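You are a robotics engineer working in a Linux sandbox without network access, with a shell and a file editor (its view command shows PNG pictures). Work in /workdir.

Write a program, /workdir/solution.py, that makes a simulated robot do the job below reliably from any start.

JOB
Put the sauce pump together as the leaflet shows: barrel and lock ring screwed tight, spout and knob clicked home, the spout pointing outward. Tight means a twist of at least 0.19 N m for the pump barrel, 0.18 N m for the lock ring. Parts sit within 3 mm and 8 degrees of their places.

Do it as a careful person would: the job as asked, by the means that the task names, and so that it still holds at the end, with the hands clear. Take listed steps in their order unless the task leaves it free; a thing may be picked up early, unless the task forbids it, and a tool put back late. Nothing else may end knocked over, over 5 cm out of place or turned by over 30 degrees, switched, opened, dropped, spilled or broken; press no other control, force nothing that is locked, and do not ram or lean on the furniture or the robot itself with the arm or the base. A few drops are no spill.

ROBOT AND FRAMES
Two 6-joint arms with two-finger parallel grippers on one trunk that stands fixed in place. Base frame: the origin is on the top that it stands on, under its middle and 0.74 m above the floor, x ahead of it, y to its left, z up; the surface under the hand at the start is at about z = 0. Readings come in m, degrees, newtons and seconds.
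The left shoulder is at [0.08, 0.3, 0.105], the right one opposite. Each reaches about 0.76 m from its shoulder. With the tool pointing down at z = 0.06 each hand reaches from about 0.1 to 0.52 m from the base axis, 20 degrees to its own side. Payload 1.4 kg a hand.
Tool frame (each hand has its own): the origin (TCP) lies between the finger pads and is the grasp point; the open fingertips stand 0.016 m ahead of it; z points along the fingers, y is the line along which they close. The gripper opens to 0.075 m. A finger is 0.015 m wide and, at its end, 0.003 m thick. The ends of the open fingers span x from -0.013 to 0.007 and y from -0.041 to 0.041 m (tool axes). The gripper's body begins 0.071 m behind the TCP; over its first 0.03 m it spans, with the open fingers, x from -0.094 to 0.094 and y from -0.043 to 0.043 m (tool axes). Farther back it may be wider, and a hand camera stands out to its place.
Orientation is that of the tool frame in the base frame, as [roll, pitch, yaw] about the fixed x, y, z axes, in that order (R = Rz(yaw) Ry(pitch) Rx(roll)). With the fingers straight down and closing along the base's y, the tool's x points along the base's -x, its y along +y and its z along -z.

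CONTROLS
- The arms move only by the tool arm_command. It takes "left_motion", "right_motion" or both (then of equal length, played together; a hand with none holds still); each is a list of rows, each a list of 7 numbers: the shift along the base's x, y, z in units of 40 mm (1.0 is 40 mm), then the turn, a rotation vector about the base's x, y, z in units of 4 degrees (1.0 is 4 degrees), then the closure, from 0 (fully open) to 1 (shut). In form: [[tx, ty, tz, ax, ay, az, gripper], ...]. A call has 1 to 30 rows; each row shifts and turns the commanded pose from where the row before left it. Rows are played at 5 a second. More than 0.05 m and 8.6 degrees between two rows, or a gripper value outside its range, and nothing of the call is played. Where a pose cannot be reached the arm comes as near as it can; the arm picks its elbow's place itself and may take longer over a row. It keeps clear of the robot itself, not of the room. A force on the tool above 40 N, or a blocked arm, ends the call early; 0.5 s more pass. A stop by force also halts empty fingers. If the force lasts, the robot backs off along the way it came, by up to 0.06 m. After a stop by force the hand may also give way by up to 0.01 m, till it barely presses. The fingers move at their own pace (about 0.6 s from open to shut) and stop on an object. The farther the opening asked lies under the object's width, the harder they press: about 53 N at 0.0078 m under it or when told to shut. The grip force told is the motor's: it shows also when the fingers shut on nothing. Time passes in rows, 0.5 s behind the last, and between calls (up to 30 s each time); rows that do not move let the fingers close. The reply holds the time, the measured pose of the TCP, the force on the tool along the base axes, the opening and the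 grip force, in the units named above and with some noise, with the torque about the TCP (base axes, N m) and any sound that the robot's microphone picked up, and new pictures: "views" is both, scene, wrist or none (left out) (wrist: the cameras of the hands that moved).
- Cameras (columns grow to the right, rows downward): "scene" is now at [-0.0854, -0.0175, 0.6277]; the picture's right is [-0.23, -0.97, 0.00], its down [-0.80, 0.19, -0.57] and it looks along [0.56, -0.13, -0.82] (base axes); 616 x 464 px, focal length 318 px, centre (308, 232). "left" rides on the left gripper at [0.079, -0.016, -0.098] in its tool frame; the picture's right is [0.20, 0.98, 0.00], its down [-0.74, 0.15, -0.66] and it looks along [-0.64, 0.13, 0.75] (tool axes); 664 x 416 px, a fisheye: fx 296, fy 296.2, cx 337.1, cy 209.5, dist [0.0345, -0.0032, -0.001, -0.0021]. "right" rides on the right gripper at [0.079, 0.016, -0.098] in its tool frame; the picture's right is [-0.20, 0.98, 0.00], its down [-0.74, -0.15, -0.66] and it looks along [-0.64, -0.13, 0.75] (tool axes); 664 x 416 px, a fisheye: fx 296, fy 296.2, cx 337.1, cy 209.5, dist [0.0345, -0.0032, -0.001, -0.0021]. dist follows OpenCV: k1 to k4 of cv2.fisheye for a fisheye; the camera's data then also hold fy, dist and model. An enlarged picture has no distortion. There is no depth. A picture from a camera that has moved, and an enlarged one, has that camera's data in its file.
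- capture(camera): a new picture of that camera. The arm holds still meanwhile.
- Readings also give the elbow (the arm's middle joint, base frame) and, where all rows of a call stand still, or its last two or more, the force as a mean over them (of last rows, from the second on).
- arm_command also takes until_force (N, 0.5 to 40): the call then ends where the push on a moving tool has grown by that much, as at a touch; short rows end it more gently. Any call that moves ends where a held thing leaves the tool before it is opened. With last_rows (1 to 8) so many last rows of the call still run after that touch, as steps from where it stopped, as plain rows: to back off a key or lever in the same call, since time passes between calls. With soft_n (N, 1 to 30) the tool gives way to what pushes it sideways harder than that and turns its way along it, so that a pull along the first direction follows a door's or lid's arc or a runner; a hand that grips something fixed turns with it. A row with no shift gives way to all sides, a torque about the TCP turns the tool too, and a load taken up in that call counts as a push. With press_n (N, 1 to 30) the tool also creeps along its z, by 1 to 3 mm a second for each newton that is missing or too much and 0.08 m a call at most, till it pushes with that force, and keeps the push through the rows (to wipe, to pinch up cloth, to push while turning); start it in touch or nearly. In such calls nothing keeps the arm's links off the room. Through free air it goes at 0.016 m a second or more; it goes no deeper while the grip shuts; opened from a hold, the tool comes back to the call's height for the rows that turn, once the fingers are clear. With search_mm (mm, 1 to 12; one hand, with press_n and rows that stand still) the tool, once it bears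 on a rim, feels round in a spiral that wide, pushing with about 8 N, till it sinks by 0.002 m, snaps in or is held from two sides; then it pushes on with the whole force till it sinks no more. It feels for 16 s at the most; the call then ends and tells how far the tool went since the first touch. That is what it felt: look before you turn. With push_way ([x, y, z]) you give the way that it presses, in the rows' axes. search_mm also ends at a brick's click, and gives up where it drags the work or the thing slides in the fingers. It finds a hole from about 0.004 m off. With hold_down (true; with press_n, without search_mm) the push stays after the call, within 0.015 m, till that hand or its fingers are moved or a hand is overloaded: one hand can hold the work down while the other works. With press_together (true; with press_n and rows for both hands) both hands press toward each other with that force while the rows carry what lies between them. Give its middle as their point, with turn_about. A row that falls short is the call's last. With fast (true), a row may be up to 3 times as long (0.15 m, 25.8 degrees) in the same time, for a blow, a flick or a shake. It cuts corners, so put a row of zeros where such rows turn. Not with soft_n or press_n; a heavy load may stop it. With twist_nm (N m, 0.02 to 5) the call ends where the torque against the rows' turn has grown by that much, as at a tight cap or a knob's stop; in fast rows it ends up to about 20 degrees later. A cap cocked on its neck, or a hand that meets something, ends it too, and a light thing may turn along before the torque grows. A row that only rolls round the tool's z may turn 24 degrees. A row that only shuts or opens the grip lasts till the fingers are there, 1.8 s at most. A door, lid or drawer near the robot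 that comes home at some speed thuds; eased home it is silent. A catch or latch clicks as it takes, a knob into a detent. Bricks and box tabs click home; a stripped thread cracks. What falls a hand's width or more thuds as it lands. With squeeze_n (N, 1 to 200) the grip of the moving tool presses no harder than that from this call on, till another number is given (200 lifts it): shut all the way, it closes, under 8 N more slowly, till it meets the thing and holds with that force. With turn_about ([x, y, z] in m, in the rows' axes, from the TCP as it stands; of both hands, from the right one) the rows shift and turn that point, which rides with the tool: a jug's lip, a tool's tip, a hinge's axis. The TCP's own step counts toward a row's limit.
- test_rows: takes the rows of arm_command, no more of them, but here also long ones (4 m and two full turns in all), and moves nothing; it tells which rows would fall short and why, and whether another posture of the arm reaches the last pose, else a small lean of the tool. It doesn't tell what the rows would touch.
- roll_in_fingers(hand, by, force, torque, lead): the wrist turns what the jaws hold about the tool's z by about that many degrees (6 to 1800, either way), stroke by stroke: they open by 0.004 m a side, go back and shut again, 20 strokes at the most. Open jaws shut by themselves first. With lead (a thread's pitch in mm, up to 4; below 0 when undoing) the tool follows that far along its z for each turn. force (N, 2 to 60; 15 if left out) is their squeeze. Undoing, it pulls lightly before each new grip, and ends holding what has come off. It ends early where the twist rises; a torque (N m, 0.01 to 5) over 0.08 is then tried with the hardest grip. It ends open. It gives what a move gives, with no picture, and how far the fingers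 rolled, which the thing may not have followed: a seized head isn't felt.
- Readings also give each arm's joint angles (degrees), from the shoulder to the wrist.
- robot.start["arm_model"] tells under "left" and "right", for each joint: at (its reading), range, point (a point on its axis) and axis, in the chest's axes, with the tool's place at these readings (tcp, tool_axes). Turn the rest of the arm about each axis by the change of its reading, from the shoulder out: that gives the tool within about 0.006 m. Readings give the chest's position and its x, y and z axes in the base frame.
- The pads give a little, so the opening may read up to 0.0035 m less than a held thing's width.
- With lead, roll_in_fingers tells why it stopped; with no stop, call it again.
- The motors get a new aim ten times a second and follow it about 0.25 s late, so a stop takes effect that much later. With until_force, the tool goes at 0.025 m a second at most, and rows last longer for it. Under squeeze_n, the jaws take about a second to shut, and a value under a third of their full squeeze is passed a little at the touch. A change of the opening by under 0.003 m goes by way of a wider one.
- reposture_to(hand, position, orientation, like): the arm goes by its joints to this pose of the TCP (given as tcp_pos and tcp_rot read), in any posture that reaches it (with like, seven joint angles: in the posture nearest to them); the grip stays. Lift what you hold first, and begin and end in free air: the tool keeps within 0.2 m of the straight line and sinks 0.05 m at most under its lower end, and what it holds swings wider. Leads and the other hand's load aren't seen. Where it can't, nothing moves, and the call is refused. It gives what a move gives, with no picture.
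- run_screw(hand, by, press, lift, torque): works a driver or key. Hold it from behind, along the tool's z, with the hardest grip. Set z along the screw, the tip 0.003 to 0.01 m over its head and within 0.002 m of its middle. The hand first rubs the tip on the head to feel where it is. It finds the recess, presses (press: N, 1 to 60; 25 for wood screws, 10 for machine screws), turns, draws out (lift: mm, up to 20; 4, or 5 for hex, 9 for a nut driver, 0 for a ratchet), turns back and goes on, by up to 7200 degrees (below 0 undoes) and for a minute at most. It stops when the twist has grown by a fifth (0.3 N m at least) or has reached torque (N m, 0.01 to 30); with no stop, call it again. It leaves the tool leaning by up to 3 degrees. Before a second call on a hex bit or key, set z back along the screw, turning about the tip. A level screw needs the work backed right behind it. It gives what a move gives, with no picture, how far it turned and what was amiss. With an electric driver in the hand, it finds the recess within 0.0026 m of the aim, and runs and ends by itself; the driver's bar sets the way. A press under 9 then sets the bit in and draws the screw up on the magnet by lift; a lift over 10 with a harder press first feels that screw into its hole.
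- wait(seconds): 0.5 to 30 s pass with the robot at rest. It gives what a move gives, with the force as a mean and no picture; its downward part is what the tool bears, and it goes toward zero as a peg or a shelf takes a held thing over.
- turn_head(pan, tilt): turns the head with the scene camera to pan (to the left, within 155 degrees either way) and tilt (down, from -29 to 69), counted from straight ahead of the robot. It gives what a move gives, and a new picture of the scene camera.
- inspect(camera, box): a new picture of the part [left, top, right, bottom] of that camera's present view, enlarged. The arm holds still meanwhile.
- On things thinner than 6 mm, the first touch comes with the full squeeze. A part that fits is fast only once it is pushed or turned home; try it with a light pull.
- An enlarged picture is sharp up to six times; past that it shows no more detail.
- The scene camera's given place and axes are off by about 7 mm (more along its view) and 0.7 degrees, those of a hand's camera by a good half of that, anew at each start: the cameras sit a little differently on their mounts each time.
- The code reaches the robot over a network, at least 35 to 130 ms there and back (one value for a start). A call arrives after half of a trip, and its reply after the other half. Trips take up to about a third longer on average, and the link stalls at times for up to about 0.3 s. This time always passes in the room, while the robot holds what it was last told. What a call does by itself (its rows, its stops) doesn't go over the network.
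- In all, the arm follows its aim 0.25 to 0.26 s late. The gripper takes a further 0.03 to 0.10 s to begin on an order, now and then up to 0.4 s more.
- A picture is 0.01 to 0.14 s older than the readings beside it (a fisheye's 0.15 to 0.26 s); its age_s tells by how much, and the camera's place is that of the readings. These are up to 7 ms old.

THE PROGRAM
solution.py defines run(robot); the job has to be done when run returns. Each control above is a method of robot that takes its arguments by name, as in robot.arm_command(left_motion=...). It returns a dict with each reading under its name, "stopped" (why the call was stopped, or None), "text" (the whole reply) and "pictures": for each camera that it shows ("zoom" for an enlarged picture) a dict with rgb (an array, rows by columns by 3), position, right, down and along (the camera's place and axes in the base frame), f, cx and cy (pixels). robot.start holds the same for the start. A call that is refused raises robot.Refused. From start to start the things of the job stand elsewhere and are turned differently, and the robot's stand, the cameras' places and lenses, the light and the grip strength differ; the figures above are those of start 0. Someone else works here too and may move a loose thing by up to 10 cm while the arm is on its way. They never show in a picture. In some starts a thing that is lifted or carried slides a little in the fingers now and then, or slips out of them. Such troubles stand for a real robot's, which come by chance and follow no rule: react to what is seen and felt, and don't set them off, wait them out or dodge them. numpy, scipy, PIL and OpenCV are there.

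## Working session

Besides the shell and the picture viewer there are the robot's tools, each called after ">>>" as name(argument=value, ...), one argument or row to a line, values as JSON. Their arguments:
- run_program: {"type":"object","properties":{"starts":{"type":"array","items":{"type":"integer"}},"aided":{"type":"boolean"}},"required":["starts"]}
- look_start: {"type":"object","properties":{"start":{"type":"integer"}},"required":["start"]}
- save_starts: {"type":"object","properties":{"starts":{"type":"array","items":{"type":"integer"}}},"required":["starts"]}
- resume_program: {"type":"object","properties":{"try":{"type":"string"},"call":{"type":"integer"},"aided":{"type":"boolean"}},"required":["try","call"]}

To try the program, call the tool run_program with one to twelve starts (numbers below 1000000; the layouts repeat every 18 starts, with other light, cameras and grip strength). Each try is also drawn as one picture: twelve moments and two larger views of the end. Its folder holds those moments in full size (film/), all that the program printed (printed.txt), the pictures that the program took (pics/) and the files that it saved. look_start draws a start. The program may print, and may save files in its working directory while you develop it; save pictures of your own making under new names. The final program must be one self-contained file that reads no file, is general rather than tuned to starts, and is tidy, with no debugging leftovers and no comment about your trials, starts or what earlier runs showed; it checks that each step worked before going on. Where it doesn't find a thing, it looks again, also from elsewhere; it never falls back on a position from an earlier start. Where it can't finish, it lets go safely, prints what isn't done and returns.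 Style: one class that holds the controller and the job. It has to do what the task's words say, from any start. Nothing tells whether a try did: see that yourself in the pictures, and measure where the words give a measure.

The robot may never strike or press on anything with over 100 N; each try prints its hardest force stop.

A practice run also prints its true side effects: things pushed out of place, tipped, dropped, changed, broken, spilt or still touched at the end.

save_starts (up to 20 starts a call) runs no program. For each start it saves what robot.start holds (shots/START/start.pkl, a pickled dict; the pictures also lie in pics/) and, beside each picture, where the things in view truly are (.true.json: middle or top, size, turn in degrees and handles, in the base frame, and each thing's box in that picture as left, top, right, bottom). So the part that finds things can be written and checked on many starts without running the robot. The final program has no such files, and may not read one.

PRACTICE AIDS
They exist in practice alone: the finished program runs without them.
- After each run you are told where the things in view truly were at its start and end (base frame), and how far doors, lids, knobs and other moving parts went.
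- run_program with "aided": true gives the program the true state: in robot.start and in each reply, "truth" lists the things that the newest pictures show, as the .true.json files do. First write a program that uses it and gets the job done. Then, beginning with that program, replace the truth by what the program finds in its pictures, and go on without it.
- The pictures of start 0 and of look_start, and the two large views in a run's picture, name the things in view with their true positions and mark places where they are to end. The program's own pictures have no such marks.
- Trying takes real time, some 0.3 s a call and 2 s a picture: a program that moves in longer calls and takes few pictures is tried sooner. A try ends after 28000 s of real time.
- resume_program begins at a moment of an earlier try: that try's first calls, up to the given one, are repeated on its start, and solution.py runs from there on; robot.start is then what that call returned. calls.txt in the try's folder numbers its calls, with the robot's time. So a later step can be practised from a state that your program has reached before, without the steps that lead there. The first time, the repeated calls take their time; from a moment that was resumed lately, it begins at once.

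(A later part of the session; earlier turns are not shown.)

```bash
cd /workdir && cat src/40_vision* src/50_planning*
```

```text
# ---------------------------------------------------------------- finding shapes in pictures

LAMP_WAY = np.array([-0.6, 0.0, 0.8])
EDGE_DOUBT = 0.1 * MM


def edge_field(rgb, sigma):
    """For each pixel, the doubled direction of its edge as a vector whose length tends to 1.
    Soft shadows hardly count."""
    level, xx, xy, yy = (blurred(rgb.mean(-1), sigma) + 30) / 130, 0, 0, 0
    for channel in range(3):
        smooth = blurred(rgb[..., channel], sigma)
        gx, gy = (cv2.Sobel(smooth, -1, k, 1 - k, scale=1 / 8) / level for k in (1, 0))
        xx, xy, yy = xx + gx * gx / 3, xy + gx * gy / 3, yy + gy * gy / 3
    slope = np.sqrt(xx + yy) + 1e-6
    crest = np.maximum(slope - 0.9 * blurred(np.minimum(slope, 5 / sigma), 2.5 * sigma), 0) ** 2
    return np.dstack([xx - yy, 2 * xy]) * (crest / (crest + (0.8 / sigma) ** 2) / slope ** 2)[..., None]


def edge_normals(picture, points, tangents):
    pixels = project(picture, points)
    along = unit(project(picture, points + 1e-4 * tangents) - pixels)
    return pixels, np.stack([-along[..., 1], along[..., 0]], -1)


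def agreement(field, pixels, normals):
    """From -1 to 1: how well the picture's edges run across these normals at these pixels."""
    doubled = np.stack([normals[..., 0] ** 2 - normals[..., 1] ** 2, 2 * normals[..., 0] * normals[..., 1]], -1)
    return np.nan_to_num((sample(field, pixels) * doubled).sum(-1))


def pixels_per_metre(picture, point):
    return picture["f"] / norm(point - picture["pose"][:3, 3])


def window(picture, points, margin):
    """The part of a picture that shows these points and a margin round them."""
    pixels, border = project(picture, points), margin * pixels_per_metre(picture, points.mean(0)) + 20
    size = np.array(picture["rgb"].shape[1::-1])
    left, top = np.clip(pixels.min(0) - border, 0, size - 20).astype(int)
    right, bottom = np.clip(pixels.max(0) + border, 20, size).astype(int)
    return dict(picture, rgb=picture["rgb"][top:bottom, left:right], cx=picture["cx"] - left, cy=picture["cy"] - top)


def nearest_edges(picture, points, tangents, reach):
    """Rays to the edges next to outline points, and weights from 0 to 1 for how plain these are."""
    pixels, normals = edge_normals(picture, points, tangents)
    span = max(2.0, reach * pixels_per_metre(picture, points.mean(0)))
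    step = max(0.5, span / 8)
    offsets = np.arange(-10, 11) * step
    strips = sample(blurred(picture["rgb"], max(0.8, step)), pixels[:, None] + offsets[:, None] * normals[:, None])
    slope = norm(strips[:, 2:] - strips[:, :-2]) / (strips[:, 1:-1].mean(-1) + 30) * 40 / min(step, 1)
    slope = np.nan_to_num(slope)
    left, middle, right = slope[:, :-2], slope[:, 1:-1], slope[:, 2:]
    plain = np.where((middle > left) & (middle >= right), middle / (middle + 3), 0)
    best = np.arange(len(points)), np.argmax(plain * np.exp(-(offsets[2:-2] / span) ** 2), 1)
    peak = 0.5 * (left - right)[best] / np.minimum((left - 2 * middle + right)[best], -1e-6)
    found = pixels + (offsets[2:-2][best[1]] + step * np.clip(peak, -0.5, 0.5))[:, None] * normals
    return sight_lines(picture, found), plain[best] ** 2


def seen_outline(picture, shape, T, hidden=None, spacing=0.0025):
    """The outline that the picture should show of a shape, or a list of solids, at T, in the base frame."""
    eye = picture["pose"][:3, 3]
    points, tangents = (outline if isinstance(shape, Shape) else joint_outline)(shape, apply(inverse(T), eye), spacing)
    points, tangents = apply(T, points), tangents @ T[:3, :3].T
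    pixels = project(picture, points)
    keep = ((pixels > 3) & (pixels < np.array(picture["rgb"].shape[1::-1]) - 3)).all(1)
    if hidden is not None:
        keep[keep] = hidden(sight_steps(points[keep], eye, 260)).min(1) > 0.3 * MM
    return points[keep], tangents[keep]


def polish(picture, shape, T, pivot, spread, hidden=None, x=np.zeros(6), reaches=(1.2 * MM, 0.7 * MM, 0.5 * MM)):
    """Moves the shape from T, along and about the axes of pivot, onto the edges nearest to it."""
    def move(x):
        return pivot @ nudge(x) @ inverse(pivot)

    for reach in reaches:
        points, tangents = seen_outline(picture, shape, move(x) @ T, hidden)
        if len(points) < 8:
            break
        rays, weights = nearest_edges(picture, points, tangents, reach)
        depth, back = norm(points - picture["pose"][:3, 3]), inverse(move(x))

        def misses(x):
            M = move(x) @ back
            return off_line(picture["pose"], apply(M, points), tangents @ M[:3, :3].T, rays) * depth

        trust = weights ** 2 * min(0.25, 15 / len(points)) / EDGE_DOUBT ** 2
        slopes = np.stack([(misses(x + 0.01 * step) - misses(x)) / 0.01 for step in np.diag(spread)])
        for _ in range(5):
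            left = misses(x)
            weighted = slopes * trust / (1 + (left / (0.3 * reach)) ** 2)
            x = x - spread * np.linalg.solve(weighted @ slopes.T + np.eye(6), weighted @ left + x / spread)
    return x


def locate(picture, shape, T, pivot, spread, hidden=None):
    """The pose of a shape that stands near T, give or take spread along and about the axes of pivot, and a score
    from -1 to 1 for how well its outline lies on edges there; 0 if it is out of sight."""
    spread = np.maximum(spread, 1e-6)
    points, tangents = seen_outline(picture, shape, T, hidden)
    if len(points) < 12:
        return T, 0.0
    thin = slice(None, None, len(points) // 120 + 1)
    normals, local = edge_normals(picture, points, tangents)[1][thin], apply(inverse(pivot), points)[thin]
    sway = np.r_[np.ones(3), np.full(3, norm(local).mean())] * spread
    picture = window(picture, points, 5 * sway.max() + 5 * MM)
    scale, chance = pixels_per_metre(picture, points.mean(0)), np.random.default_rng(0)
    sigma = max(1.0, 0.2 * MM * scale)
    edges, trials = edge_field(picture["rgb"], sigma), np.zeros((1, 6))
    for blur, jitter in ((1.0 * MM, 1.3), (0.7 * MM, 1.5 * MM / sway), (0.4 * MM, 0.7 * MM / sway), (0.25 * MM, 0.3 * MM / sway)):
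        jitter = jitter if len(trials) == 1 else np.minimum(jitter, 0.4)
        trials = np.vstack([trials, trials[chance.integers(len(trials), size=2000)] + chance.normal(size=(2000, 6)) * jitter])
        moved = np.einsum("kij,nj->kni", rotation(trials[:, 3:] * spread[3:]), local) + (trials[:, :3] * spread[:3])[:, None]
        pixels = project(picture, moved, inverse(pivot) @ picture["pose"])
        score = agreement(blurred(edges, max(0.7, blur * scale)), pixels, normals).mean(1)
        trials = trials[np.argsort(-score * np.exp(-0.01 * (trials ** 2).sum(1)))[:int(80 * blur / MM)]]
    T = pivot @ nudge(polish(picture, shape, T, pivot, spread, hidden, trials[0] * spread)) @ inverse(pivot) @ T
    points, tangents = seen_outline(picture, shape, T, hidden)
    return T, agreement(blurred(edges, sigma / 2), *edge_normals(picture, points, tangents)).mean() if len(points) >= 12 else 0.0


def search_maps(picture, spots):
    """The picture's edges, and where it has each look of the parts, judged against the bench, which most spots show."""
    if "maps" not in picture:
        bench = np.nanmedian(sample(picture["rgb"], project(picture, spots[::7])), 0)
        mm = MM * pixels_per_metre(picture, spots.mean(0))
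        edges, grey = blurred(edge_field(picture["rgb"], 1.0), max(0.7, 0.7 * mm)), picture["rgb"] @ (1 / (3 * bench))
        r, g, b = (blurred(picture["rgb"][..., channel], 0.8) / bench[channel] + 0.05 for channel in range(3))
        masks = {"red": r > 1.7 * np.maximum(g, b), "yellow": (g > 1.9 * b) & (r > g) & (r < 1.7 * g),
                 "green": (g > 1.35 * r) & (g > 1.15 * b), "black": grey < 0.5}
        steel = ~np.any(list(masks.values()), 0)
        masks.update(steel=steel, white=steel & (grey > 0.9 * blurred(grey, 25 * mm)) & (grey > 0.85),
                     wire=blurred(np.abs(grey - blurred(grey, 1.5 * mm)), 3 * mm) > 0.035)
        picture["maps"] = edges, masks
    return picture["maps"]


def colour_probes(shape):
    """Points at which a picture from above shows the shape's colour."""
    b = next(b for b in shape.blocks if not b.half.any())
    return rim(b._replace(radius=b.radius - 2.5 * MM), b.high, 0.01)[0]


def round_core(shape):
    """The part of a shape that looks the same however it is turned."""
    blocks, bores = ([b for b in group if not b.half.any() and b.x == 0] for group in (shape.blocks, shape.bores))
    return shape._replace(blocks=blocks, bores=bores, wire=None)


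def candidates(picture, shape, spots, solids, count):
    """The likeliest of the spots (x, y, 0) for a standing shape, well apart, best first."""
    probes, core, eye = colour_probes(shape), round_core(shape), picture["pose"][:3, 3]
    edges, masks = search_maps(picture, spots)
    mask = masks[shape.colour].astype(np.float32)
    colour = sum(np.nan_to_num(sample(mask, project(picture, spots + probe))) for probe in probes) / len(probes)
    keep = colour > 0.3
    keep[keep] = floor_distance(solids, spots[keep]) > 0.7 * norm(surface(core)[:, :2]).max()
    spots, score = spots[keep], np.minimum(colour[keep] / 0.7, 1)
    if not len(spots):
        return []
    cells = np.floor(spots[:, 0] / 0.06) * 100 + np.floor(spots[:, 1] / 0.06)
    for inside in (cells == cell for cell in np.unique(cells)):
        middle = spots[inside].mean(0)
        points, tangents = outline(core, eye - middle, 0.005)
        normals = edge_normals(picture, points + middle, tangents)[1]
        score[inside] *= agreement(edges, project(picture, spots[inside, None] + points), normals).mean(1)
    best = []
    while len(best) < count and score.max() > 0.1:
        spot = spots[score.argmax()]
        score[norm(spots - spot) < 0.008] = 0
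        if (distance_to(solids, sight_steps(spot + probes, eye)).min(1) > 0).mean() > 0.4:
            best.append(spot)
    return best


def best_heading(picture, shape, spot):
    """The standing pose at this spot whose turn fits the picture best."""
    picture = window(picture, spot[None], extent(shape))
    field = blurred(edge_field(picture["rgb"], 1.0), max(0.7, 1.2 * MM * pixels_per_metre(picture, spot)))
    points, tangents = outline(shape, UP, 0.005)
    poses = [standing(*spot, yaw) for yaw in np.arange(0, 360, 2) * DEG]
    return max(poses, key=lambda T: agreement(field, *edge_normals(picture, apply(T, points), tangents @ T[:3, :3].T)).mean())


def mosaic(whole, tiles, f=1200.0):
    """Enlarged pictures of one camera joined into one, all as bright as its whole picture."""
    picture = {"pose": whole["pose"], "f": f, "cx": 0.96 * f, "cy": 0.52 * f}
    size = (int(1.92 * f), int(1.06 * f))
    total, weight = np.zeros((*size[::-1], 3), np.float32), np.full((*size[::-1], 1), 1e-6, np.float32)
    for tile in tiles:
        height, width = tile["rgb"].shape[:2]
        grid = np.array(list(product(range(10, width, 20), range(10, height, 20))), float)
        same = (grid - (tile["cx"], tile["cy"])) * whole["f"] / tile["f"] + (whole["cx"], whole["cy"])
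        gain = np.nanmedian((sample(whole["rgb"], same) + 1) / (sample(tile["rgb"], grid) + 1), 0).astype(np.float32)
        k = f / tile["f"]
        onto = np.array([[k, 0, picture["cx"] - 0.5 - k * (tile["cx"] - 0.5)], [0, k, picture["cy"] - 0.5 - k * (tile["cy"] - 0.5)]])
        inner = np.pad(np.ones((height - 2, width - 2), np.uint8), 1)
        fade = cv2.warpAffine(cv2.distanceTransform(inner, cv2.DIST_L1, 3), onto, size)[..., None]
        layer = cv2.warpAffine(tile["rgb"] * gain, onto, size, borderMode=cv2.BORDER_REPLICATE)
        total += np.multiply(layer, fade, out=layer)
        weight += fade
    return dict(picture, rgb=np.divide(total, weight, out=total))


def standing_spread(shape, shift, turn):
    """The doubt in the pose of a shape that stands flat on the bench; a spring's turn is hard to tell."""
    round_shape = all(b.x == 0 for b in shape.blocks) and (shape.pipe is None or len(shape.pipe) == 1)
    return np.array([shift, shift, 0, 0, 0, 25 * DEG if shape.wire is not None else 0 if round_shape else turn])


def shaded(eye, points, blockers, radius):
    """Which points on the bench are hidden from the eye by balls of this radius round the blockers."""
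    return cKDTree(unit(blockers - eye)).query(unit(points - eye))[0] < radius / norm(blockers - eye).mean()


def find_ball(picture, shape, spots, solids):
    """A ball is known by the glint of the lamps in it, whose size goes with its own."""
    radius, eye, grey = shape.pipe[0, 3], picture["pose"][:3, 3], picture["rgb"].mean(-1)
    window = 2 * int(0.008 * pixels_per_metre(picture, spots.mean(0))) + 1
    around = cv2.medianBlur(np.clip(grey, 1, 255).astype(np.uint8), min(window, 99)).astype(np.float32)
    bench = np.nanmedian(sample(grey, project(picture, spots[::7])))
    hot = ((blurred(grey, 0.7) > 1.45 * around + 10) & (around > 0.45 * bench) & (around < 1.15 * bench)).astype(np.uint8)
    count, blobs, _, centres = cv2.connectedComponentsWithStats(cv2.dilate(hot, np.ones((3, 3))))
    found, areas = [(None, 0.0)], np.bincount(blobs[hot > 0], minlength=count)
    for area, pixel, peak in zip(areas[1:], centres[1:] + 0.5, maximum(grey / around, blobs, range(1, count))):
        mirror = radius * unit(unit(eye - on_plane(picture, pixel)) + LAMP_WAY)
        glint = on_plane(picture, pixel, radius + mirror[2])
        T = standing(*(glint - mirror)[:2])
        likely = np.exp(-3 * np.log((area + 0.1) / (0.35 * (radius * pixels_per_metre(picture, glint)) ** 2)) ** 2)
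        if (peak > 1.9 and likely > 0.3 and norm(spots - T[:3, 3]).min() < 3 * MM and floor_distance(solids, T[None, :3, 3]) > 0.6 * radius
                and distance_to(solids, sight_steps(glint[None], eye)).min() > 1.5 * MM):
            T, score = locate(picture, shape, T, T, standing_spread(shape, 0.6 * MM, 0), lambda points: distance_to(solids, points))
            found.append((T, (score + 0.2) * likely))
    return max(found, key=lambda f: f[1])


def find_standing(picture, shape, spots, solids):
    """The best pose for a shape that stands at one of the spots among solids, and a score up to 1."""
    if not shape.blocks:
        return find_ball(picture, shape, spots, solids)
    found, spread = [(None, 0.0)], standing_spread(shape, 1.5 * MM, 3 * DEG)
    for spot in candidates(picture, shape, spots, solids, 5):
        T = best_heading(picture, shape, spot) if spread[5] else standing(*spot)
        found.append(locate(picture, shape, T, T, spread, lambda points: distance_to(solids, points)))
    return max(found, key=lambda f: f[1])


def port_is_covered(picture, T, depth):
    """Whether a ball hides the black port of its seat, which is at T, by depth under the rim of its bore."""
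    port = np.vstack([rim(block(radius, 0, 0), 2 * MM, MM)[0] for radius in (0.5, 1.5, 2.5)])
    inner, outer = (np.nanmedian(sample(picture["rgb"], project(picture, apply(T, points))))
                    for points in (port, rim(block(12, 0, 0), depth, 2 * MM)[0]))
    return inner > 0.38 * outer
< truncated lines 259-266 >
...[:3, :3].T
    seen = (norm(behind[:, :2]) > SHAPES["barrel"].bores[0].radius) & (hidden(sight_steps(points, apply(T, eye))).min(1) > MM)
    edges = blurred(edge_field(picture["rgb"], 1.5), 1)
    return seen.any() and agreement(edges, *edge_normals(picture, points[seen], tangents[seen])).mean() > 0.3


def leaflet_walls(picture, frame):
    """Points on the leaflets, which stand behind the tape frame and lean back."""
    xs, ys = frame[0] + frame[3] / 2 + np.arange(0.008, 0.2, 0.002), np.arange(-0.9, 0.9, 0.015)
    bench = np.median(sample(picture["rgb"], project(picture, tape_line(frame * (1, 1, 1, 0.7, 0.7))[0])), 0)
    light = np.nan_to_num(sample(picture["rgb"], project(picture, np.array([[(x, y, 0) for x in xs] for y in ys]))) / bench).min(-1)
    rise = light[:, 6:50] - light[:, :44]
    paper = median_filter((rise.max(1) > 0.2) & (np.percentile(light[:, 50:], 70, axis=1) > 1.1), 7)
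    edge, points = xs[3 + np.argmax(rise > 0.5 * rise.max(1, keepdims=True), 1)], []
    sheets, count = label(paper | binary_closing(paper, np.ones(8)))
    for sheet in (sheets == k + 1 for k in range(count)):
        on = sheet & paper
        slope = np.clip(siegelslopes(edge[on], ys[on])[0], -0.06, 0.06) if on.sum() > 3 else 0.0
        front = np.percentile(edge[on] - slope * ys[on], 30)
        points += [(front + slope * y + 0.5 * z, y, z) for y in ys[sheet] for z in np.arange(0, 0.28, 0.015)]
    return np.reshape(points, (-1, 3))


def bench_spots(frame, walls):
    """Places where a part may stand: before the leaflets, and not in the next kit's frame on the right."""
    xs, ys = np.arange(-0.05, frame[0] + 0.25, 0.002), np.arange(-0.6, 0.6, 0.002)
    feet = walls[walls[:, 2] == 0]
    ends = [feet[np.abs(feet[:, 1] - y) < 0.01, 0].min(initial=1.0) - 0.008 for y in ys]
    spots = np.array([(x, y, 0.0) for y, end in zip(ys, ends) for x in xs[xs < end]])
    next_frame = (spots[:, 1] < frame[1] - 0.38) & (spots[:, 0] > frame[0] - 0.125)
    return spots[~next_frame & (floor_distance(FIXTURES, spots) > 0)]


def next_kit(frame):
    """Points over the parts of the next kit, which are all low."""
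    return np.array(list(product(frame[0] + np.arange(-0.13, 0.15, 0.02), frame[1] - np.arange(0.39, 0.8, 0.02), (0.02, 0.05))))


# ---------------------------------------------------------------- planning

Arm = namedtuple("Arm", "hand errors mount")
SAFE_LEVEL = 0.13
SURFACES = {name: surface(shape) for name, shape in SHAPES.items()}
FIXTURE_POINTS = np.vstack([apply(T, surface(shape, 0.015)) for shape, T in FIXTURES])
HAND_CORNERS = MM * np.array([(x, y, z) for y in (-50, 50) for x, z in ((-94, -58), (8, -58))]
                             + [(x, 0, z) for x, z in ((84, -76), (104, -84), (112, -104), (-92, -58), (-33, -17))])


def tool_pose(arm, q):
    """Where the fingers truly are at these joint readings."""
    return camera_pose(arm.hand, arm.errors, q, gravity_load(arm.hand, q)) @ inverse(arm.mount)


def joints_for(arm, T):
    """The joint readings at which the fingers truly are at T."""
    drawn = inverse(nudge(arm.errors[:6])) @ T @ arm.mount @ inverse(nominal_mount(arm.hand) @ nudge(arm.errors[18:]))
    q = joint_angles(arm.hand, drawn) - arm.errors[6:12]
    return q - arm.errors[12:18] * gravity_load(arm.hand, q)


def joint_limits(arm):
    """The readings between which the joints are in range, both as read and as they truly stand."""
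    offsets = [arm.errors[6:12], np.zeros(6)] if arm.errors.any() else np.array([[-6], [6]]) * DEG
    return JOINT_LOW - np.min(offsets, 0), JOINT_HIGH - np.max(offsets, 0)


def joint_room(arm, q):
    low, high = joint_limits(arm)
    return np.minimum(q - low, high - q).min()


def between(A, B, share):
    """The pose at this share of the straight way from A to B."""
    turn = rotation(share * rotation_vector(B[:3, :3] @ A[:3, :3].T))
    return pose(turn @ A[:3, :3], A[:3, 3] + share * (B - A)[:3, 3])


def gap(A, B):
    """The distance and the angle between two poses."""
    return norm((B - A)[:3, 3]), norm(rotation_vector(B[:3, :3] @ A[:3, :3].T))


def straight(A, B, step, turn_step):
    """Poses on the straight way from A to B, no farther apart than these steps; B is the last."""
    count = int(max(np.array(gap(A, B)) / (step, turn_step))) + 1
    return [between(A, B, (k + 1) / count) for k in range(count)]


def hand_clearance(hand, T, opening, obstacles, load=None):
    """How far the fingers, the gripper's body and the load keep from obstacle points; 0.03 if farther."""
    local = apply(inverse(T), obstacles)
    near = local[(np.abs(local - (0.008, 0, -0.09)) < (0.135, 0.11, 0.135)).all(1)]
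    gaps = [finger_distance(near, opening), body_distance(hand, near) - 3 * MM, apply(T, HAND_CORNERS)[:, 2] - 3 * MM]
    if load is not None:
        shape, local = SHAPES[load.name], apply(inverse(load.place), local)
        gaps.append(distance(shape._replace(bores=()), local[norm(local) < extent(shape) + 0.03]))
    return np.concatenate(gaps).min(initial=0.03)


def arm_clearance(hand, q, obstacles):
    """How far the forearm and the wrist keep from obstacle points, and the hand from the upper arm."""
    frames = link_frames(hand, q)
    lift, elbow, pitch, wrist = (F[:3, 3] for F in frames[1:5])
    high = obstacles[obstacles[:, 2] > min(pitch[2], wrist[2]) - 0.13]
    rods = ((elbow, pitch, 0.04), (pitch, wrist, 0.036), (wrist, apply(frames[4], (-0.065, 0, 0)), 0.033))
    own = rod_distance(apply(frames[-1], HAND_CORNERS), lift, elbow, 0.045)
    return np.concatenate([rod_distance(high, *rod) for rod in rods] + [own]).min(initial=0.03)


def travel_clearance(arm, q, opening, obstacles, load):
    """The least gap at these joint readings, the bench included."""
    T = tool_pose(arm, q)
    lowest = apply(T, [(x, y * (opening / 2 + 0.003), FINGER_TIP) for x in (-0.007, 0.007) for y in (-1, 1)])[:, 2].min()
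    if load is not None:
        lowest = min(lowest, apply(T @ load.place, SURFACES[load.name])[:, 2].min())
    return min(lowest, hand_clearance(arm.hand, T, opening, obstacles, load), arm_clearance(arm.hand, q, obstacles))


def joint_steps(hand, knots, step):
    """Joint angles along the knots, so close that no part of the hand goes much farther than step."""
    path = []
    for a, b in zip(knots, knots[1:]):
        shift, turn = gap(link_frames(hand, a)[-1], link_frames(hand, b)[-1])
        count = int(max(shift, 0.22 * turn, 0.2 * np.abs(b - a).max(), 0.35 * abs(b[0] - a[0])) / step) + 1
        path += list(a + (b - a) * np.arange(1, count + 1)[:, None] / count)
    return path


def free_way(arm, start, goal, opening, obstacles, load):
    """Knots of a way in joint space that keeps clear of the obstacles, or None. An empty hand goes above all
    loose parts if it can, since they may be moved; a load goes low, since it may fall."""
    def clearance(q):
        return travel_clearance(arm, q, opening, obstacles, load)

    def clear(a, b):
        steps = joint_steps(arm.hand, [a, b], 0.01)
        for q in steps[len(steps) // 2::4] + steps:
            places = link_frames(arm.hand, q)[-1][:3, 3]
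            if clearance(q) < min([0.016] + [room - MM + 0.1 * norm(places - end) for end, room in ends]):
                return False
        return True

    def raised(q, height):
        return np.clip(joints_for(arm, shifted(tool_pose(arm, q), UP * height)), *joint_limits(arm))

    ends = [(link_frames(arm.hand, q)[-1][:3, 3], clearance(q)) for q in (start, goal)]
    heights = [tool_pose(arm, q)[2, 3] for q in (start, goal)]
    levels = sorted(min(heights) + np.arange(0, 0.35, 0.025), key=lambda level: load is None and level < SAFE_LEVEL)
    ways = [[start, *(raised(q, level - z) for q, z in zip((start, goal), heights) if z < level), goal] for level in levels]
    chance = np.random.default_rng(0)
    for _ in range(150):
        sway = chance.normal(size=6) * (20, 20, 12, 8, 5, 20) * DEG
        vias = [raised(q, chance.uniform(0, 0.15)) + sway * chance.uniform() for q in (start, goal)]
        ways.append([start, *np.clip(vias, *joint_limits(arm)), goal])
    return next((way for way in ways if all(clear(a, b) for a, b in zip(way, way[1:]))), None)


# Where the fingers take a part: between two heights, across a width (mm), with a force (N), turned against it by one
# of some angles, and at one of some x on its own axes, of which the first is the best.
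Grip = namedtuple("Grip", "low high width force turns xs", defaults=((0,), (0,)))
GRIPS = {"foot": Grip(2.5, 16, 56, 45, (0, 180), (26, 2, 50)), "large ball": Grip(2.5, 16.5, 19, 15), "small ball": Grip(2, 11, 13, 15),
         "barrel": Grip(72, 99, 37, 45), "spring": Grip(18, 35, 28, 15), "plunger": Grip(68, 97, 12, 25),
         "gasket": Grip(2, 7, 52, 15), "lid": Grip(5, 13, 50, 35, range(0, 360, 15)), "spout": Grip(86, 110, 18, 45, (0, 180)),
         "ring": Grip(3, 18, 49, 35), "collar": Grip(2, 9, 24, 15), "second collar": Grip(2, 9, 24, 15), "knob": Grip(4, 20, 34, 35)}
PITCH, SCREW_SPARE = 0.002, 0.014
# Where a part goes, in the order of the leaflet and in the foot's frame: at x, with its underside at these heights
# (mm). It comes sideways at a height that clears the pump, has to be in line at its entry, is let go at another height
# and ends at its home. It is pushed on with a force (N), or drops the last of the way if that is 0.
Seat = namedtuple("Seat", "x clear entry let_go home force")
SEATS = {"large ball": Seat(0, 30, 30, 29.5, 12, 0), "small ball": Seat(58, 45, 45, 44.5, 18, 0),
         "barrel": Seat(0, 30, 30, 24, 18, 7), "spring": Seat(0, 118, 118, 103, 30, 0), "plunger": Seat(0, 118, 118, 66, 66, 6),
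         "gasket": Seat(0, 165, 118, 86, 86, 6), "lid": Seat(0, 165, 118, 94, 94, 6), "spout": Seat(58, 97, 97, 32, 32, 8),
         "ring": Seat(0, 165, 150, 114, 108, 6), "collar": Seat(0, 165, 165, 130, 127, 0),
         "second collar": Seat(0, 165, 165, 140, 137, 0), "knob": Seat(0, 165, 165, 155, 155, 8)}
INNER_PARTS, SCREWED_PARTS, SNAPPED_PARTS = ("large ball", "small ball", "spring"), ("barrel", "ring"), ("spout", "knob")
# How far a fitted part may sit off its place, along and about its own axes.
PLAY = {"plunger": (0.2 * MM, 0.2 * MM, 0.2 * MM, DEG, DEG, 0), "lid": (0.3 * MM, 0.3 * MM, 0.2 * MM, 0.2 * DEG, 0.2 * DEG, 2 * DEG),
        "spout": (0.2 * MM, 0.2 * MM, 0.2 * MM, 0.3 * DEG, 0.3 * DEG, 2 * DEG)}
TILTS = (0, 10, 15, 20, 30, 40, -10, -20, -30)
Way = namedtuple("Way", "hand turn tilt hold")
Approach = namedtuple("Approach", "merit place tool opening lift")
Load = namedtuple("Load", "name place source")      # a held part, its pose in the tool frame, the approach that took it


def is_round(name):
    return len(GRIPS[name].turns) == 1


def top(name):
    return SURFACES[name][:, 2].max()


def grasp(name, turn, tilt, hold=0):
    """The tool's pose in the frame of a part that it holds with the jaws level."""
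    grip, R = GRIPS[name], tool_axes(turn * DEG, tilt * DEG)
    middle = (grip.low + min(grip.high, grip.low + 20)) / 2 * MM
    height = grip.low * MM - min(R[2] @ (x, 0, FINGER_TIP) for x in (-0.005, 0.005))
    along = (middle - height + R[2, 0] * MM) / R[2, 2]
    return pose(R, np.array([grip.xs[hold] * MM, 0, middle]) - R @ (-MM, 0, along))


def turned_copies(name, T):
    """The poses that are as good as T for this part."""
    return [T @ standing(0, 0, 0, yaw * DEG) for yaw in (range(0, 360, 15) if is_round(name) else (0,))]


def posture_merit(arm, T, lift):
    """How easy it is for the arm to come straight down onto T; None if it cannot."""
    low, high = joints_for(arm, T), joints_for(arm, shifted(T, UP * lift))
    room = min(joint_room(arm, low), joint_room(arm, high))
    return None if room < 1.5 * DEG else min(room / (12 * DEG), 1) - 0.4 * abs(low[4]) - 0.25 * abs(low[5])


def best_approach(arm, name, places, held, lift, obstacles, spares=(0.016, 0.008)):
    """Of the part's places, the one where the arm can best open and shut its fingers on it, and rise by lift."""
    width, best = GRIPS[name].width * MM, None
    near = obstacles[norm(obstacles[:, :2] - places[0][:2, 3]) < 0.3]
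    merits = [(posture_merit(arm, place @ held, lift), k) for k, place in enumerate(places)]
    for merit, k in sorted((entry for entry in merits if entry[0] is not None), reverse=True):
        if best is not None and merit + 2 < best.merit:
            break
        T = places[k] @ held
        if arm_clearance(arm.hand, joints_for(arm, T), obstacles) < 0.012:
            continue
        for spare in spares:
            room = min(hand_clearance(arm.hand, shifted(T, UP * z), opening, near)
                       for z, opening in ((0, width), (0, width + spare), (lift / 2, width + spare), (lift, width + spare)))
            total = merit + 1.5 * min(room / 0.012, 1) + 0.5 * spare / spares[0]
            if room > 2 * MM and (best is None or total > best.merit):
                best = Approach(total, places[k], T, width + spare, lift)
            if room > 0.012:
                break
    return best


def best_way(takes, puts):
    """The way of holding a part that suits both sets of approaches best, or None."""
    return max((way for way in takes if way in puts), default=None,
               key=lambda way: takes[way].merit + puts[way].merit - abs(way.tilt) / 20 - 2 * bool(way.hold))


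def pick_lift(name):
    """How far the fingers rise from their grip to be clear of the part."""
    return top(name) - GRIPS[name].low * MM + 0.015


def seat_lift(name):
    return max((SEATS[name].clear - SEATS[name].let_go + 10) * MM, pick_lift(name))


def in_line(name, height):
    """The pose, in the foot's frame, of a part in line with its seat at this height in mm."""
    return standing(SEATS[name].x * MM, 0, height * MM)


def built_before(name):
    """Points on the pump, in the foot's frame, as it stands when this part's turn has come."""
    earlier = list(SEATS)[:list(SEATS).index(name)]
    return np.vstack([SURFACES["foot"]] + [apply(in_line(part, SEATS[part].home), SURFACES[part]) for part in earlier])


TOWERS = {name: cKDTree(points[points[:, 2] > 0.05, :2]) for name in SEATS for points in [built_before(name)]}
SITES = [standing(x, y, 0, yaw * DEG) for x, y, yaw
         in product(np.arange(0.16, 0.29, 0.02), np.arange(-0.06, 0.07, 0.02), (-110, -90, -70, 70, 90, 110))]


def hinders(name, T, site):
    """Whether a loose part is too near to this site for the work there, or to be taken when its turn has come."""
    local = inverse(site) @ T
    room = floor_distance([(SHAPES["foot"], np.eye(4))], apply(local, SURFACES[name][::3])).min()
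    return room < (0.06 if top(name) > 0.05 else 0.02) or (name in TOWERS and TOWERS[name].query(local[:2, 3])[0] < 0.065)


def awkwardness(site):
    """0 for the site at which both arms work best, and about 1 at the edge of those that will do."""
    return max(abs(site[0, 3] - 0.22) / 0.06, abs(site[1, 3]) / 0.06, abs(abs(heading(site)) - 90 * DEG) / (20 * DEG))
```

```bash
cd /workdir && cat src/60_controller*
```

```text
# ---------------------------------------------------------------- the controller and the job

PARKED = {hand: np.array([105 * side, 8, 68, 80, 0, 0]) * DEG for hand, side in SIDE.items()}
SEARCH_ORDER = ("lid", "stand", "spout", "barrel", "foot", "plunger", "gasket", "knob", "ring", "collar", "second collar",
                "spring", "large ball", "small ball")
# Poses for calibrating a hand: reach, swing toward the middle, roll, tilt (degrees) and height.
HIGH_POSES = ((0.17, 0, 35, 25, 0.2), (0.2, 10, 0, 15, 0.17), (0.2, 25, 60, 8, 0.165), (0.3, 25, 70, 15, 0.18),
              (0.33, 20, 100, 25, 0.22), (0.4, 45, 60, 25, 0.19), (0.32, 50, 0, 15, 0.18), (0.27, 65, 0, 30, 0.24),
              (0.36, 65, -95, 25, 0.2), (0.33, 70, -60, 10, 0.17), (0.2, 50, -50, 10, 0.17), (0.13, 45, -20, 15, 0.165))
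LOW_POSES = ((0.15, 30, 0, 0, 0.06), (0.2, 0, 70, 10, 0.06), (0.36, 5, 90, 0, 0.06), (0.46, 25, 90, 20, 0.06),
             (0.3, 35, -30, 20, 0.06), (0.45, 55, 20, 15, 0.06), (0.33, 68, 0, 0, 0.06), (0.33, 68, -70, 0, 0.1),
             (0.2, 70, -80, 0, 0.06))
DOWN = [0.0, 0.0, -1.0]
TRIES = 7


def plain(name, score):
    """Whether this score is proof of the part."""
    return score > {"spring": 0.32, "large ball": 0.4, "small ball": 0.4}.get(name, 0.45)


class Trouble(Exception):
    """A step did not go as planned."""


class PumpAssembler:
    def __init__(self, robot):
        self.robot, self.state, self.sounds = robot, robot.start, ""
        self.arms = {hand: Arm(hand, np.zeros(24), nominal_mount(hand)) for hand in SIDE}
        self.opening = {hand: FULL_OPENING for hand in SIDE}
        self.load = {hand: None for hand in SIDE}
        self.jitter = {}                # how far each hand's mean place lies from the one last read
        self.free_level = {}            # for a hand that has gone down to a part, the height at which it is free again
        self.parts = {}                 # the poses of the parts that no hand holds
        self.fitted = {}                # the poses of the pump's parts in the foot's frame
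        self.site = None                # the foot's pose where the pump is built
        self.misfit = None              # a part that is stuck on the pump short of its seat
        self.refuted = {}               # for a part, the spot at which a hand last looked for it in vain
        self.last_seen = {}             # for a part that is lost, where it was last
        self.setbacks = 0               # how often the present step has failed
        self.scene_camera = self.frame = self.spots = None
        self.surroundings = FIXTURE_POINTS
        self.chance = np.random.default_rng(0)

    # ------------------------------------------------------------ readings and motion

    def call(self, name, **arguments):
        try:
            reply = getattr(self.robot, name)(**arguments)
        except self.robot.Refused as refusal:
            raise Trouble(f"{name} was refused: {refusal}") from refusal
        self.state = reply if "clock" in reply else self.state
        self.sounds += str(reply.get("heard") or "")
        return reply

    def reading(self, hand):
        return pose(Rotation.from_euler("xyz", self.state[hand + "_tcp_rot"], degrees=True).as_matrix(), self.state[hand + "_tcp_pos"])

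    def joints(self, hand):
        return joint_angles(hand, self.reading(hand))

    def tool(self, hand):
        return tool_pose(self.arms[hand], self.joints(hand))

    def width(self, hand):
        return self.state[hand + "_width"]

    def play(self, hand, path, rest=0, **options):
        """Takes the arm through a list of joint angles, one to a row, holds it for rest rows, and tells what stopped it."""
        poses = [shifted(self.reading(hand), self.jitter.pop(hand, 0) if path else 0)]
        for q in path:
            poses += straight(poses[-1], link_frames(hand, q)[-1], 0.04, 8.4 * DEG)
        closure = float(np.clip(1 - self.opening[hand] / FULL_OPENING, 0, 1))
        rows = [[*(B - A)[:3, 3] / 0.04, *rotation_vector(B[:3, :3] @ A[:3, :3].T) / (4 * DEG), closure]
                for A, B in zip(poses, poses[1:])] + [[0.0] * 6 + [closure]] * rest
        for first in range(0, len(rows), 30):
            stopped = self.call("arm_command", **{hand + "_motion": np.array(rows[first:first + 30]).tolist()}, **options)["stopped"]
            if self.load[hand] and self.width(hand) < (GRIPS[self.load[hand].name].width - 7) * MM:
                name = self.load[hand].name
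                self.last_seen[name], self.load[hand] = self.held(hand)[:3, 3], None
                raise Trouble(f"the {name} slipped out of the fingers")
            if stopped:
                return stopped
        return None

    def move(self, hand, T, step=0.008, **options):
        """Moves the fingers straight to T, by about step in a row."""
        poses = straight(shifted(self.tool(hand), self.jitter.get(hand, 0)), T, step, 4 * DEG)
        return self.play(hand, [joints_for(self.arms[hand], goal) for goal in poses], **options)

    def settle(self, hand, T, within=0.3 * MM):
        """Moves straight to T and corrects what the joints' friction leaves. Each move ends a little off by chance,
        so each further miss is corrected by a smaller share."""
        rounds = stops = 0
        for _ in range(6):
            stopped = self.move(hand, T, 0.005, until_force=15)
            miss, stops = (T - self.tool(hand))[:3, 3], stops + bool(stopped)
            if stops == 2:
                break
            rounds = 1 if stopped or norm(miss) > 2 * MM else rounds + 1
            self.jitter[hand] = miss * (1 - 1 / rounds)
            if rounds == 3 or rounds == 2 and norm(miss) < within:
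                return
        if norm(miss) > 3 * MM:
            raise Trouble(f"something is in the way of the {hand} hand")

    def obstacles(self, without=()):
        return np.vstack([self.surroundings] + [apply(T, SURFACES[name]) for name, T in self.parts.items() if name not in without])

    def travel(self, hand, goal):
        """Takes the arm through free air to the goal's joint angles."""
        way = free_way(self.arms[hand], self.joints(hand), goal, self.opening[hand], self.obstacles(), self.load[hand])
        if way is None:
            raise Trouble(f"the {hand} arm finds no free way")
        self.free_level.pop(hand, None)
        stopped = self.play(hand, joint_steps(hand, way, 0.025), rest=1)
        if stopped:
            raise Trouble(f"the {hand} arm was stopped on its way: {stopped}")

    def hover(self, hand, T):
        """Takes one hand through free air to T, from where it may go down, with the other arm out of the way."""
        self.park(OTHER[hand])
        self.travel(hand, joints_for(self.arms[hand], T))
        self.free_level[hand] = T[2, 3]

    def withdraw(self, hand):
        """Rises straight up to where the hand is free."""
        T = self.tool(hand)
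        if self.free_level.get(hand, 0) > T[2, 3] + 2 * MM:
            self.move(hand, shifted(T, UP * (self.free_level[hand] - T[2, 3])), rest=1)

    def park(self, hand):
        if np.abs(self.joints(hand) - PARKED[hand]).max() > 3 * DEG:
            self.travel(hand, PARKED[hand])

    def set_opening(self, hand, opening, **options):
        self.opening[hand] = min(opening, FULL_OPENING)
        self.play(hand, [], rest=1, **options)

    # ------------------------------------------------------------ seeing

    def camera(self, name):
        return self.scene_camera if name == "scene" else self.tool(name) @ self.arms[name].mount

    def picture(self, camera, box=None):
        """A whole or an enlarged picture, with the camera's true pose."""
        if box is None:
            picture = self.call("capture", camera=camera)["pictures"][camera]
        else:
            picture = self.call("inspect", camera=camera, box=[int(round(side)) for side in box])["pictures"]["zoom"]
        picture = dict(picture, rgb=np.asarray(picture["rgb"], np.float32), pose=self.camera(camera))
        if camera != "scene":
            picture["joints"] = self.joints(camera)
        return picture

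    def close_up(self, camera, points):
        """An enlarged picture of the place of these points."""
        lens = self.robot.start["pictures"][camera]
        size = np.array(np.shape(lens["rgb"])[1::-1])
        pixels = project(lens, points, self.camera(camera))
        half = np.clip(0.55 * np.ptp(pixels, axis=0) + 8, size / 12, size / 2)
        middle = np.clip((pixels.max(0) + pixels.min(0)) / 2, half, size - half)
        return self.picture(camera, (*(middle - half), *(middle + half)))

    def tiles(self):
        """A whole scene picture, and enlarged ones that cover the bench."""
        whole = self.picture("scene")
        centre, size = np.array([whole["cx"], whole["cy"]]), np.array(whole["rgb"].shape[1::-1])
        half = size * whole["f"] / 2400
        middles = [np.clip(centre + whole["f"] * np.array([u, v]), half, size - half)
                   for v in (-0.31, 0.03, 0.37) for u in (-0.69, -0.23, 0.23, 0.69)]
        return whole, [self.picture("scene", (*(middle - half), *(middle + half))) for middle in middles]

    def solids(self, without=()):
        return [(SHAPES[name], T) for name, T in self.parts.items() if name not in without]

    def hiding(self, without):
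        """Tells how far points lie from all that may hide the named parts."""
        hands = [(inverse(self.tool(hand)), self.width(hand)) for hand in SIDE]
        solids = self.solids(without) + [(SHAPES[load.name], self.held(hand))
                                         for hand, load in self.load.items() if load and load.name not in without]

        def hidden(points):
            fingers = [finger_distance(apply(back, points), width) - MM for back, width in hands]
            return np.minimum.reduce(fingers + [distance_to(solids, points)])

        return hidden

    def fit(self, picture, name, T, spread, pivot=None):
        """The pose of a part near T and its score."""
        return locate(picture, SHAPES[name], T, T if pivot is None else pivot, spread, self.hiding([name]))

    def fit_widely(self, picture, name, T, spread, pivot=None):
        """As fit, but takes a pose several times as far off if that is clearly better."""
        near, far = (self.fit(picture, name, T, times * np.array(spread), pivot) for times in (1, 3.5))
        return far if far[1] > near[1] + 0.05 else near

    def measure(self, hand, name, T):
        """The pose of a part that should stand at T, from a hand's picture; None if it is not there."""
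        picture = self.close_up(hand, apply(T, SURFACES[name]))
        T, score = self.fit_widely(picture, name, T, standing_spread(SHAPES[name], 1.5 * MM, 1.5 * DEG))
        return T if plain(name, score + 0.08) else None

    def pump_points(self):
        return np.vstack([apply(self.parts[name], SURFACES[name]) for name in self.fitted])

    def place_pump(self, T):
        self.parts.update({name: T @ seat for name, seat in self.fitted.items()})

    def fit_pump(self, picture, focus, spread):
        """Sees where the pump, as far as it is built, stands; focus is the point that matters most."""
        solids = [(SHAPES[name], seat) for name, seat in self.fitted.items() if name not in INNER_PARTS]
        T, score = locate(picture, solids, self.site, pose(p=focus), spread, self.hiding(self.fitted))
        for turn in (0, -15, 15) if score < 0.55 else ():
            wide = locate(picture, solids, self.site @ standing(0, 0, 0, turn * DEG), pose(p=focus), (5 * MM, 5 * MM, 0, 0, 0, 6 * DEG),
                          self.hiding(self.fitted))
            T, score = wide if wide[1] > score + 0.05 else (T, score)
        if score < 0.42:
            raise Trouble("the pump is not where it was")
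        self.place_pump(T)
        self.site = self.site if gap(self.site, T)[0] < 2 * MM and gap(self.site, T)[1] < DEG else standing(*T[:2, 3], 0, heading(T))

    def find_pump(self, picture):
        """Looks all over a scene picture for the pump."""
        marker = next(name for name in ("ring", "lid", "barrel", "foot") if name in self.fitted)
        spots = self.spots[~self.behind_arms(self.spots)] + UP * self.fitted[marker][2, 3]
        T = find_standing(picture, SHAPES[marker], spots, self.solids(self.fitted))[0]
        solids = [(SHAPES[name], seat) for name, seat in self.fitted.items() if name not in INNER_PARTS]
        sites = [self.site] + [standing(*T[:2, 3], 0, yaw * DEG) for yaw in range(0, 360, 20) if T is not None]
        fits = [locate(picture, solids, site, site, (2 * MM, 2 * MM, 0, 0, 0, 6 * DEG), self.hiding(self.fitted)) for site in sites]
        self.site = max(fits, key=lambda fit: fit[1])[0]
        self.place_pump(self.site)

    def see_pump(self):
        """Measures the pump with the scene camera, and gives the picture."""
        for hand in SIDE:
            self.park(hand)
        picture = self.close_up("scene", self.pump_points())
        self.fit_pump(picture, self.site[:3, 3], (3 * MM, 3 * MM, 0, 0, 0, 3 * DEG))
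        self.site = self.parts["foot"]
        for name in (name for name in PLAY if name in self.fitted):
            T, score = self.fit(picture, name, self.site @ in_line(name, SEATS[name].home), PLAY[name])
            if plain(name, score):
                self.parts[name], self.fitted[name] = T, inverse(self.site) @ T
        return picture

    # ------------------------------------------------------------ calibrating and finding

    def survey(self):
        """Swings the arms aside, calibrates the scene camera and finds the parts."""
        for hand in SIDE:
            if self.tool(hand)[2, 3] < 0.18 and abs(self.joints(hand)[0]) < 45 * DEG:
                self.move(hand, pose(tool_axes(0, 20 * DEG), self.tool(hand)[:3, 3] + (-0.03, 0, 0.09)), 0.025)
            self.park(hand)
        for pan, tilt in ((0, 60), (4, 63), (-4, 58)):
            view = self.call("turn_head", pan=pan, tilt=tilt)["pictures"]["scene"]
            axes = Rotation.from_matrix(np.array([view["right"], view["down"], view["along"]]).T)
            self.scene_camera = pose(axes.as_matrix(), view["position"])
            whole, tiles = self.tiles()
            calibration = calibrate_scene(whole, tiles)
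            if calibration is not None:
                break
        else:
            raise Trouble("the tape frame and the arms' base plates are not seen")
        self.scene_camera, self.frame = calibration
        whole["pose"] = self.scene_camera
        walls = leaflet_walls(whole, self.frame)
        self.spots = bench_spots(self.frame, walls)
        self.surroundings = np.vstack([FIXTURE_POINTS, walls, next_kit(self.frame)])
        self.take_stock(mosaic(whole, tiles))

    def behind_arms(self, points):
        """Which points the arms hide from the scene camera."""
        bones = [apply(self.tool(hand), HAND_CORNERS * 0.8) for hand in SIDE]
        for hand in SIDE:
            joints = [frame[:3, 3] for frame in link_frames(hand, self.joints(hand))]
            bones += [np.linspace(a, b, 12) for a, b in zip(joints, joints[1:])]
        return shaded(self.scene_camera[:3, 3], points, np.vstack(bones), 0.045)

    def unseen(self, points, without=()):
        """Which points on the bench the scene camera cannot see."""
        return self.behind_arms(points) | shaded(self.scene_camera[:3, 3], points, self.obstacles(without), 0.008)

    def find(self, picture, name, spots):
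        """Looks for a loose part at these spots of a picture, and tells whether it is there."""
        if name == "spout":
            T = self.parts["stand"] @ pose(rot_y(2 * DEG), (-MM, 0, 4 * MM)) if "stand" in self.parts else None
            T, score = (T, 0) if T is None else self.fit(picture, name, T, (0.7 * MM, 0.7 * MM, 0.3 * MM, 0.01, 0.01, 0.1))
        else:
            T, score = find_standing(picture, SHAPES[name], spots, self.solids([name, "spout"] if name == "stand" else [name]))
        if plain(name, score):
            self.parts[name] = T
        return plain(name, score)

    def take_stock(self, picture):
        """Finds the loose parts in a scene picture. One that is not found is forgotten unless its place is hidden."""
        seen = self.spots[~self.behind_arms(self.spots)]
        for name in (name for name in SEARCH_ORDER if name not in self.fitted and name != self.misfit):
            spots = seen[norm(seen - self.refuted.get(name, UP)) > 0.01]
            if not self.find(picture, name, spots) and name in self.parts and not self.unseen(self.parts[name][:3, 3], [name]):
                self.last_seen[name] = self.parts.pop(name)[:3, 3]

    def look_at(self, spot, radius, aim):
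        """A hand's picture of all within a radius of a spot, taken with the spot at aim in the tool frame;
        None if no arm gets there."""
        obstacles, hands = self.obstacles(), sorted(SIDE, key=lambda hand: norm(spot - self.tool(hand)[:3, 3]))
        for tilt, hand, swing in product((0, 10, 20, 30, 45), hands, self.chance.permutation((-80, -40, 0, 40, 80))):
            R = tool_axes(np.arctan2(*(spot - shoulder(hand))[1::-1]) + swing * DEG, tilt * DEG)
            T = pose(R, spot - R @ (aim * np.array([1, SIDE[hand], 1])))
            q = joints_for(self.arms[hand], T)
            if joint_room(self.arms[hand], q) > 0 and travel_clearance(self.arms[hand], q, FULL_OPENING, obstacles, None) > 0.02:
                self.set_opening(hand, FULL_OPENING)
                self.hover(hand, T)
                self.play(hand, [], rest=2)
                return self.close_up(hand, spot + rim(block(radius / MM, 0, 0), 0, 0.02)[0])
        return None

    def search(self, name):
        """Looks for a part with the hand cameras, first near its last place and where the scene camera cannot see."""
        spots = self.spots[::23]
        near = np.exp(-(norm(spots - self.last_seen.get(name, UP) * (1, 1, 0)) / 0.08) ** 2) * (name in self.last_seen)
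        promise = (0.05 + self.unseen(spots) + 0.5 * near) * (np.exp(-(norm(spots[:, :2] - self.frame[:2]) / 0.3) ** 2) + 3 * near)
        promise *= floor_distance(self.solids(), spots) > 0
        views = norm(spots[::13, None] - spots) < 0.065
        for _ in range(25):
            best = np.argmax(views @ promise)
            picture = self.look_at(spots[::13][best], 0.08, (0, 0, 0.16))
            if picture and self.find(picture, name, self.spots[norm(self.spots - spots[::13][best]) < 0.08]):
                return
            promise[views[best]] *= 0.02 + 0.5 * shaded(picture["pose"][:3, 3], spots[views[best]], self.obstacles(), 0.008) if picture else 0
        raise Trouble(f"the {name} is nowhere to be seen")

    def pictures_from(self, hand, poses):
        """Hand pictures from these calibration poses, each raised as far as the parts under it need."""
        pictures, side, obstacles = [], SIDE[hand], self.obstacles()
        for reach, swing, roll, tilt, height in poses:
            R = tool_axes(-side * swing * DEG, tilt * DEG) @ rot_z(side * roll * DEG)
            T = pose(R, shoulder(hand) * (1, 1, 0) + rot_z(-side * swing * DEG) @ (reach, 0, height))
            for q in (joint_angles(hand, shifted(T, UP * rise)) for rise in (0, 0.02, 0.04, 0.06)):
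                if joint_room(self.arms[hand], q) > 0 and travel_clearance(self.arms[hand], q, FULL_OPENING, obstacles, None) > 0.025:
                    self.travel(hand, q)
                    pictures.append(self.picture(hand))
                    break
        return pictures

    def calibrate(self, hand):
        """Finds the arm's errors and its camera's mount from pictures of the tape frame."""
        self.set_opening(hand, FULL_OPENING)
        pictures = self.pictures_from(hand, HIGH_POSES)
        errors = calibrate_arm(hand, pictures, self.frame)
        if errors is None:
            raise Trouble(f"the {hand} hand's pictures of the tape frame do not agree")
        self.arms[hand] = Arm(hand, errors, calibrate_mount(hand, errors, pictures))
        pictures += self.pictures_from(hand, LOW_POSES)
        for _ in range(2):
            errors = fit_arm(hand, [sight_tape(hand, picture, errors, self.frame) for picture in pictures], errors)[0]
        self.arms[hand] = Arm(hand, errors, calibrate_mount(hand, errors, pictures))
        self.park(hand)
```

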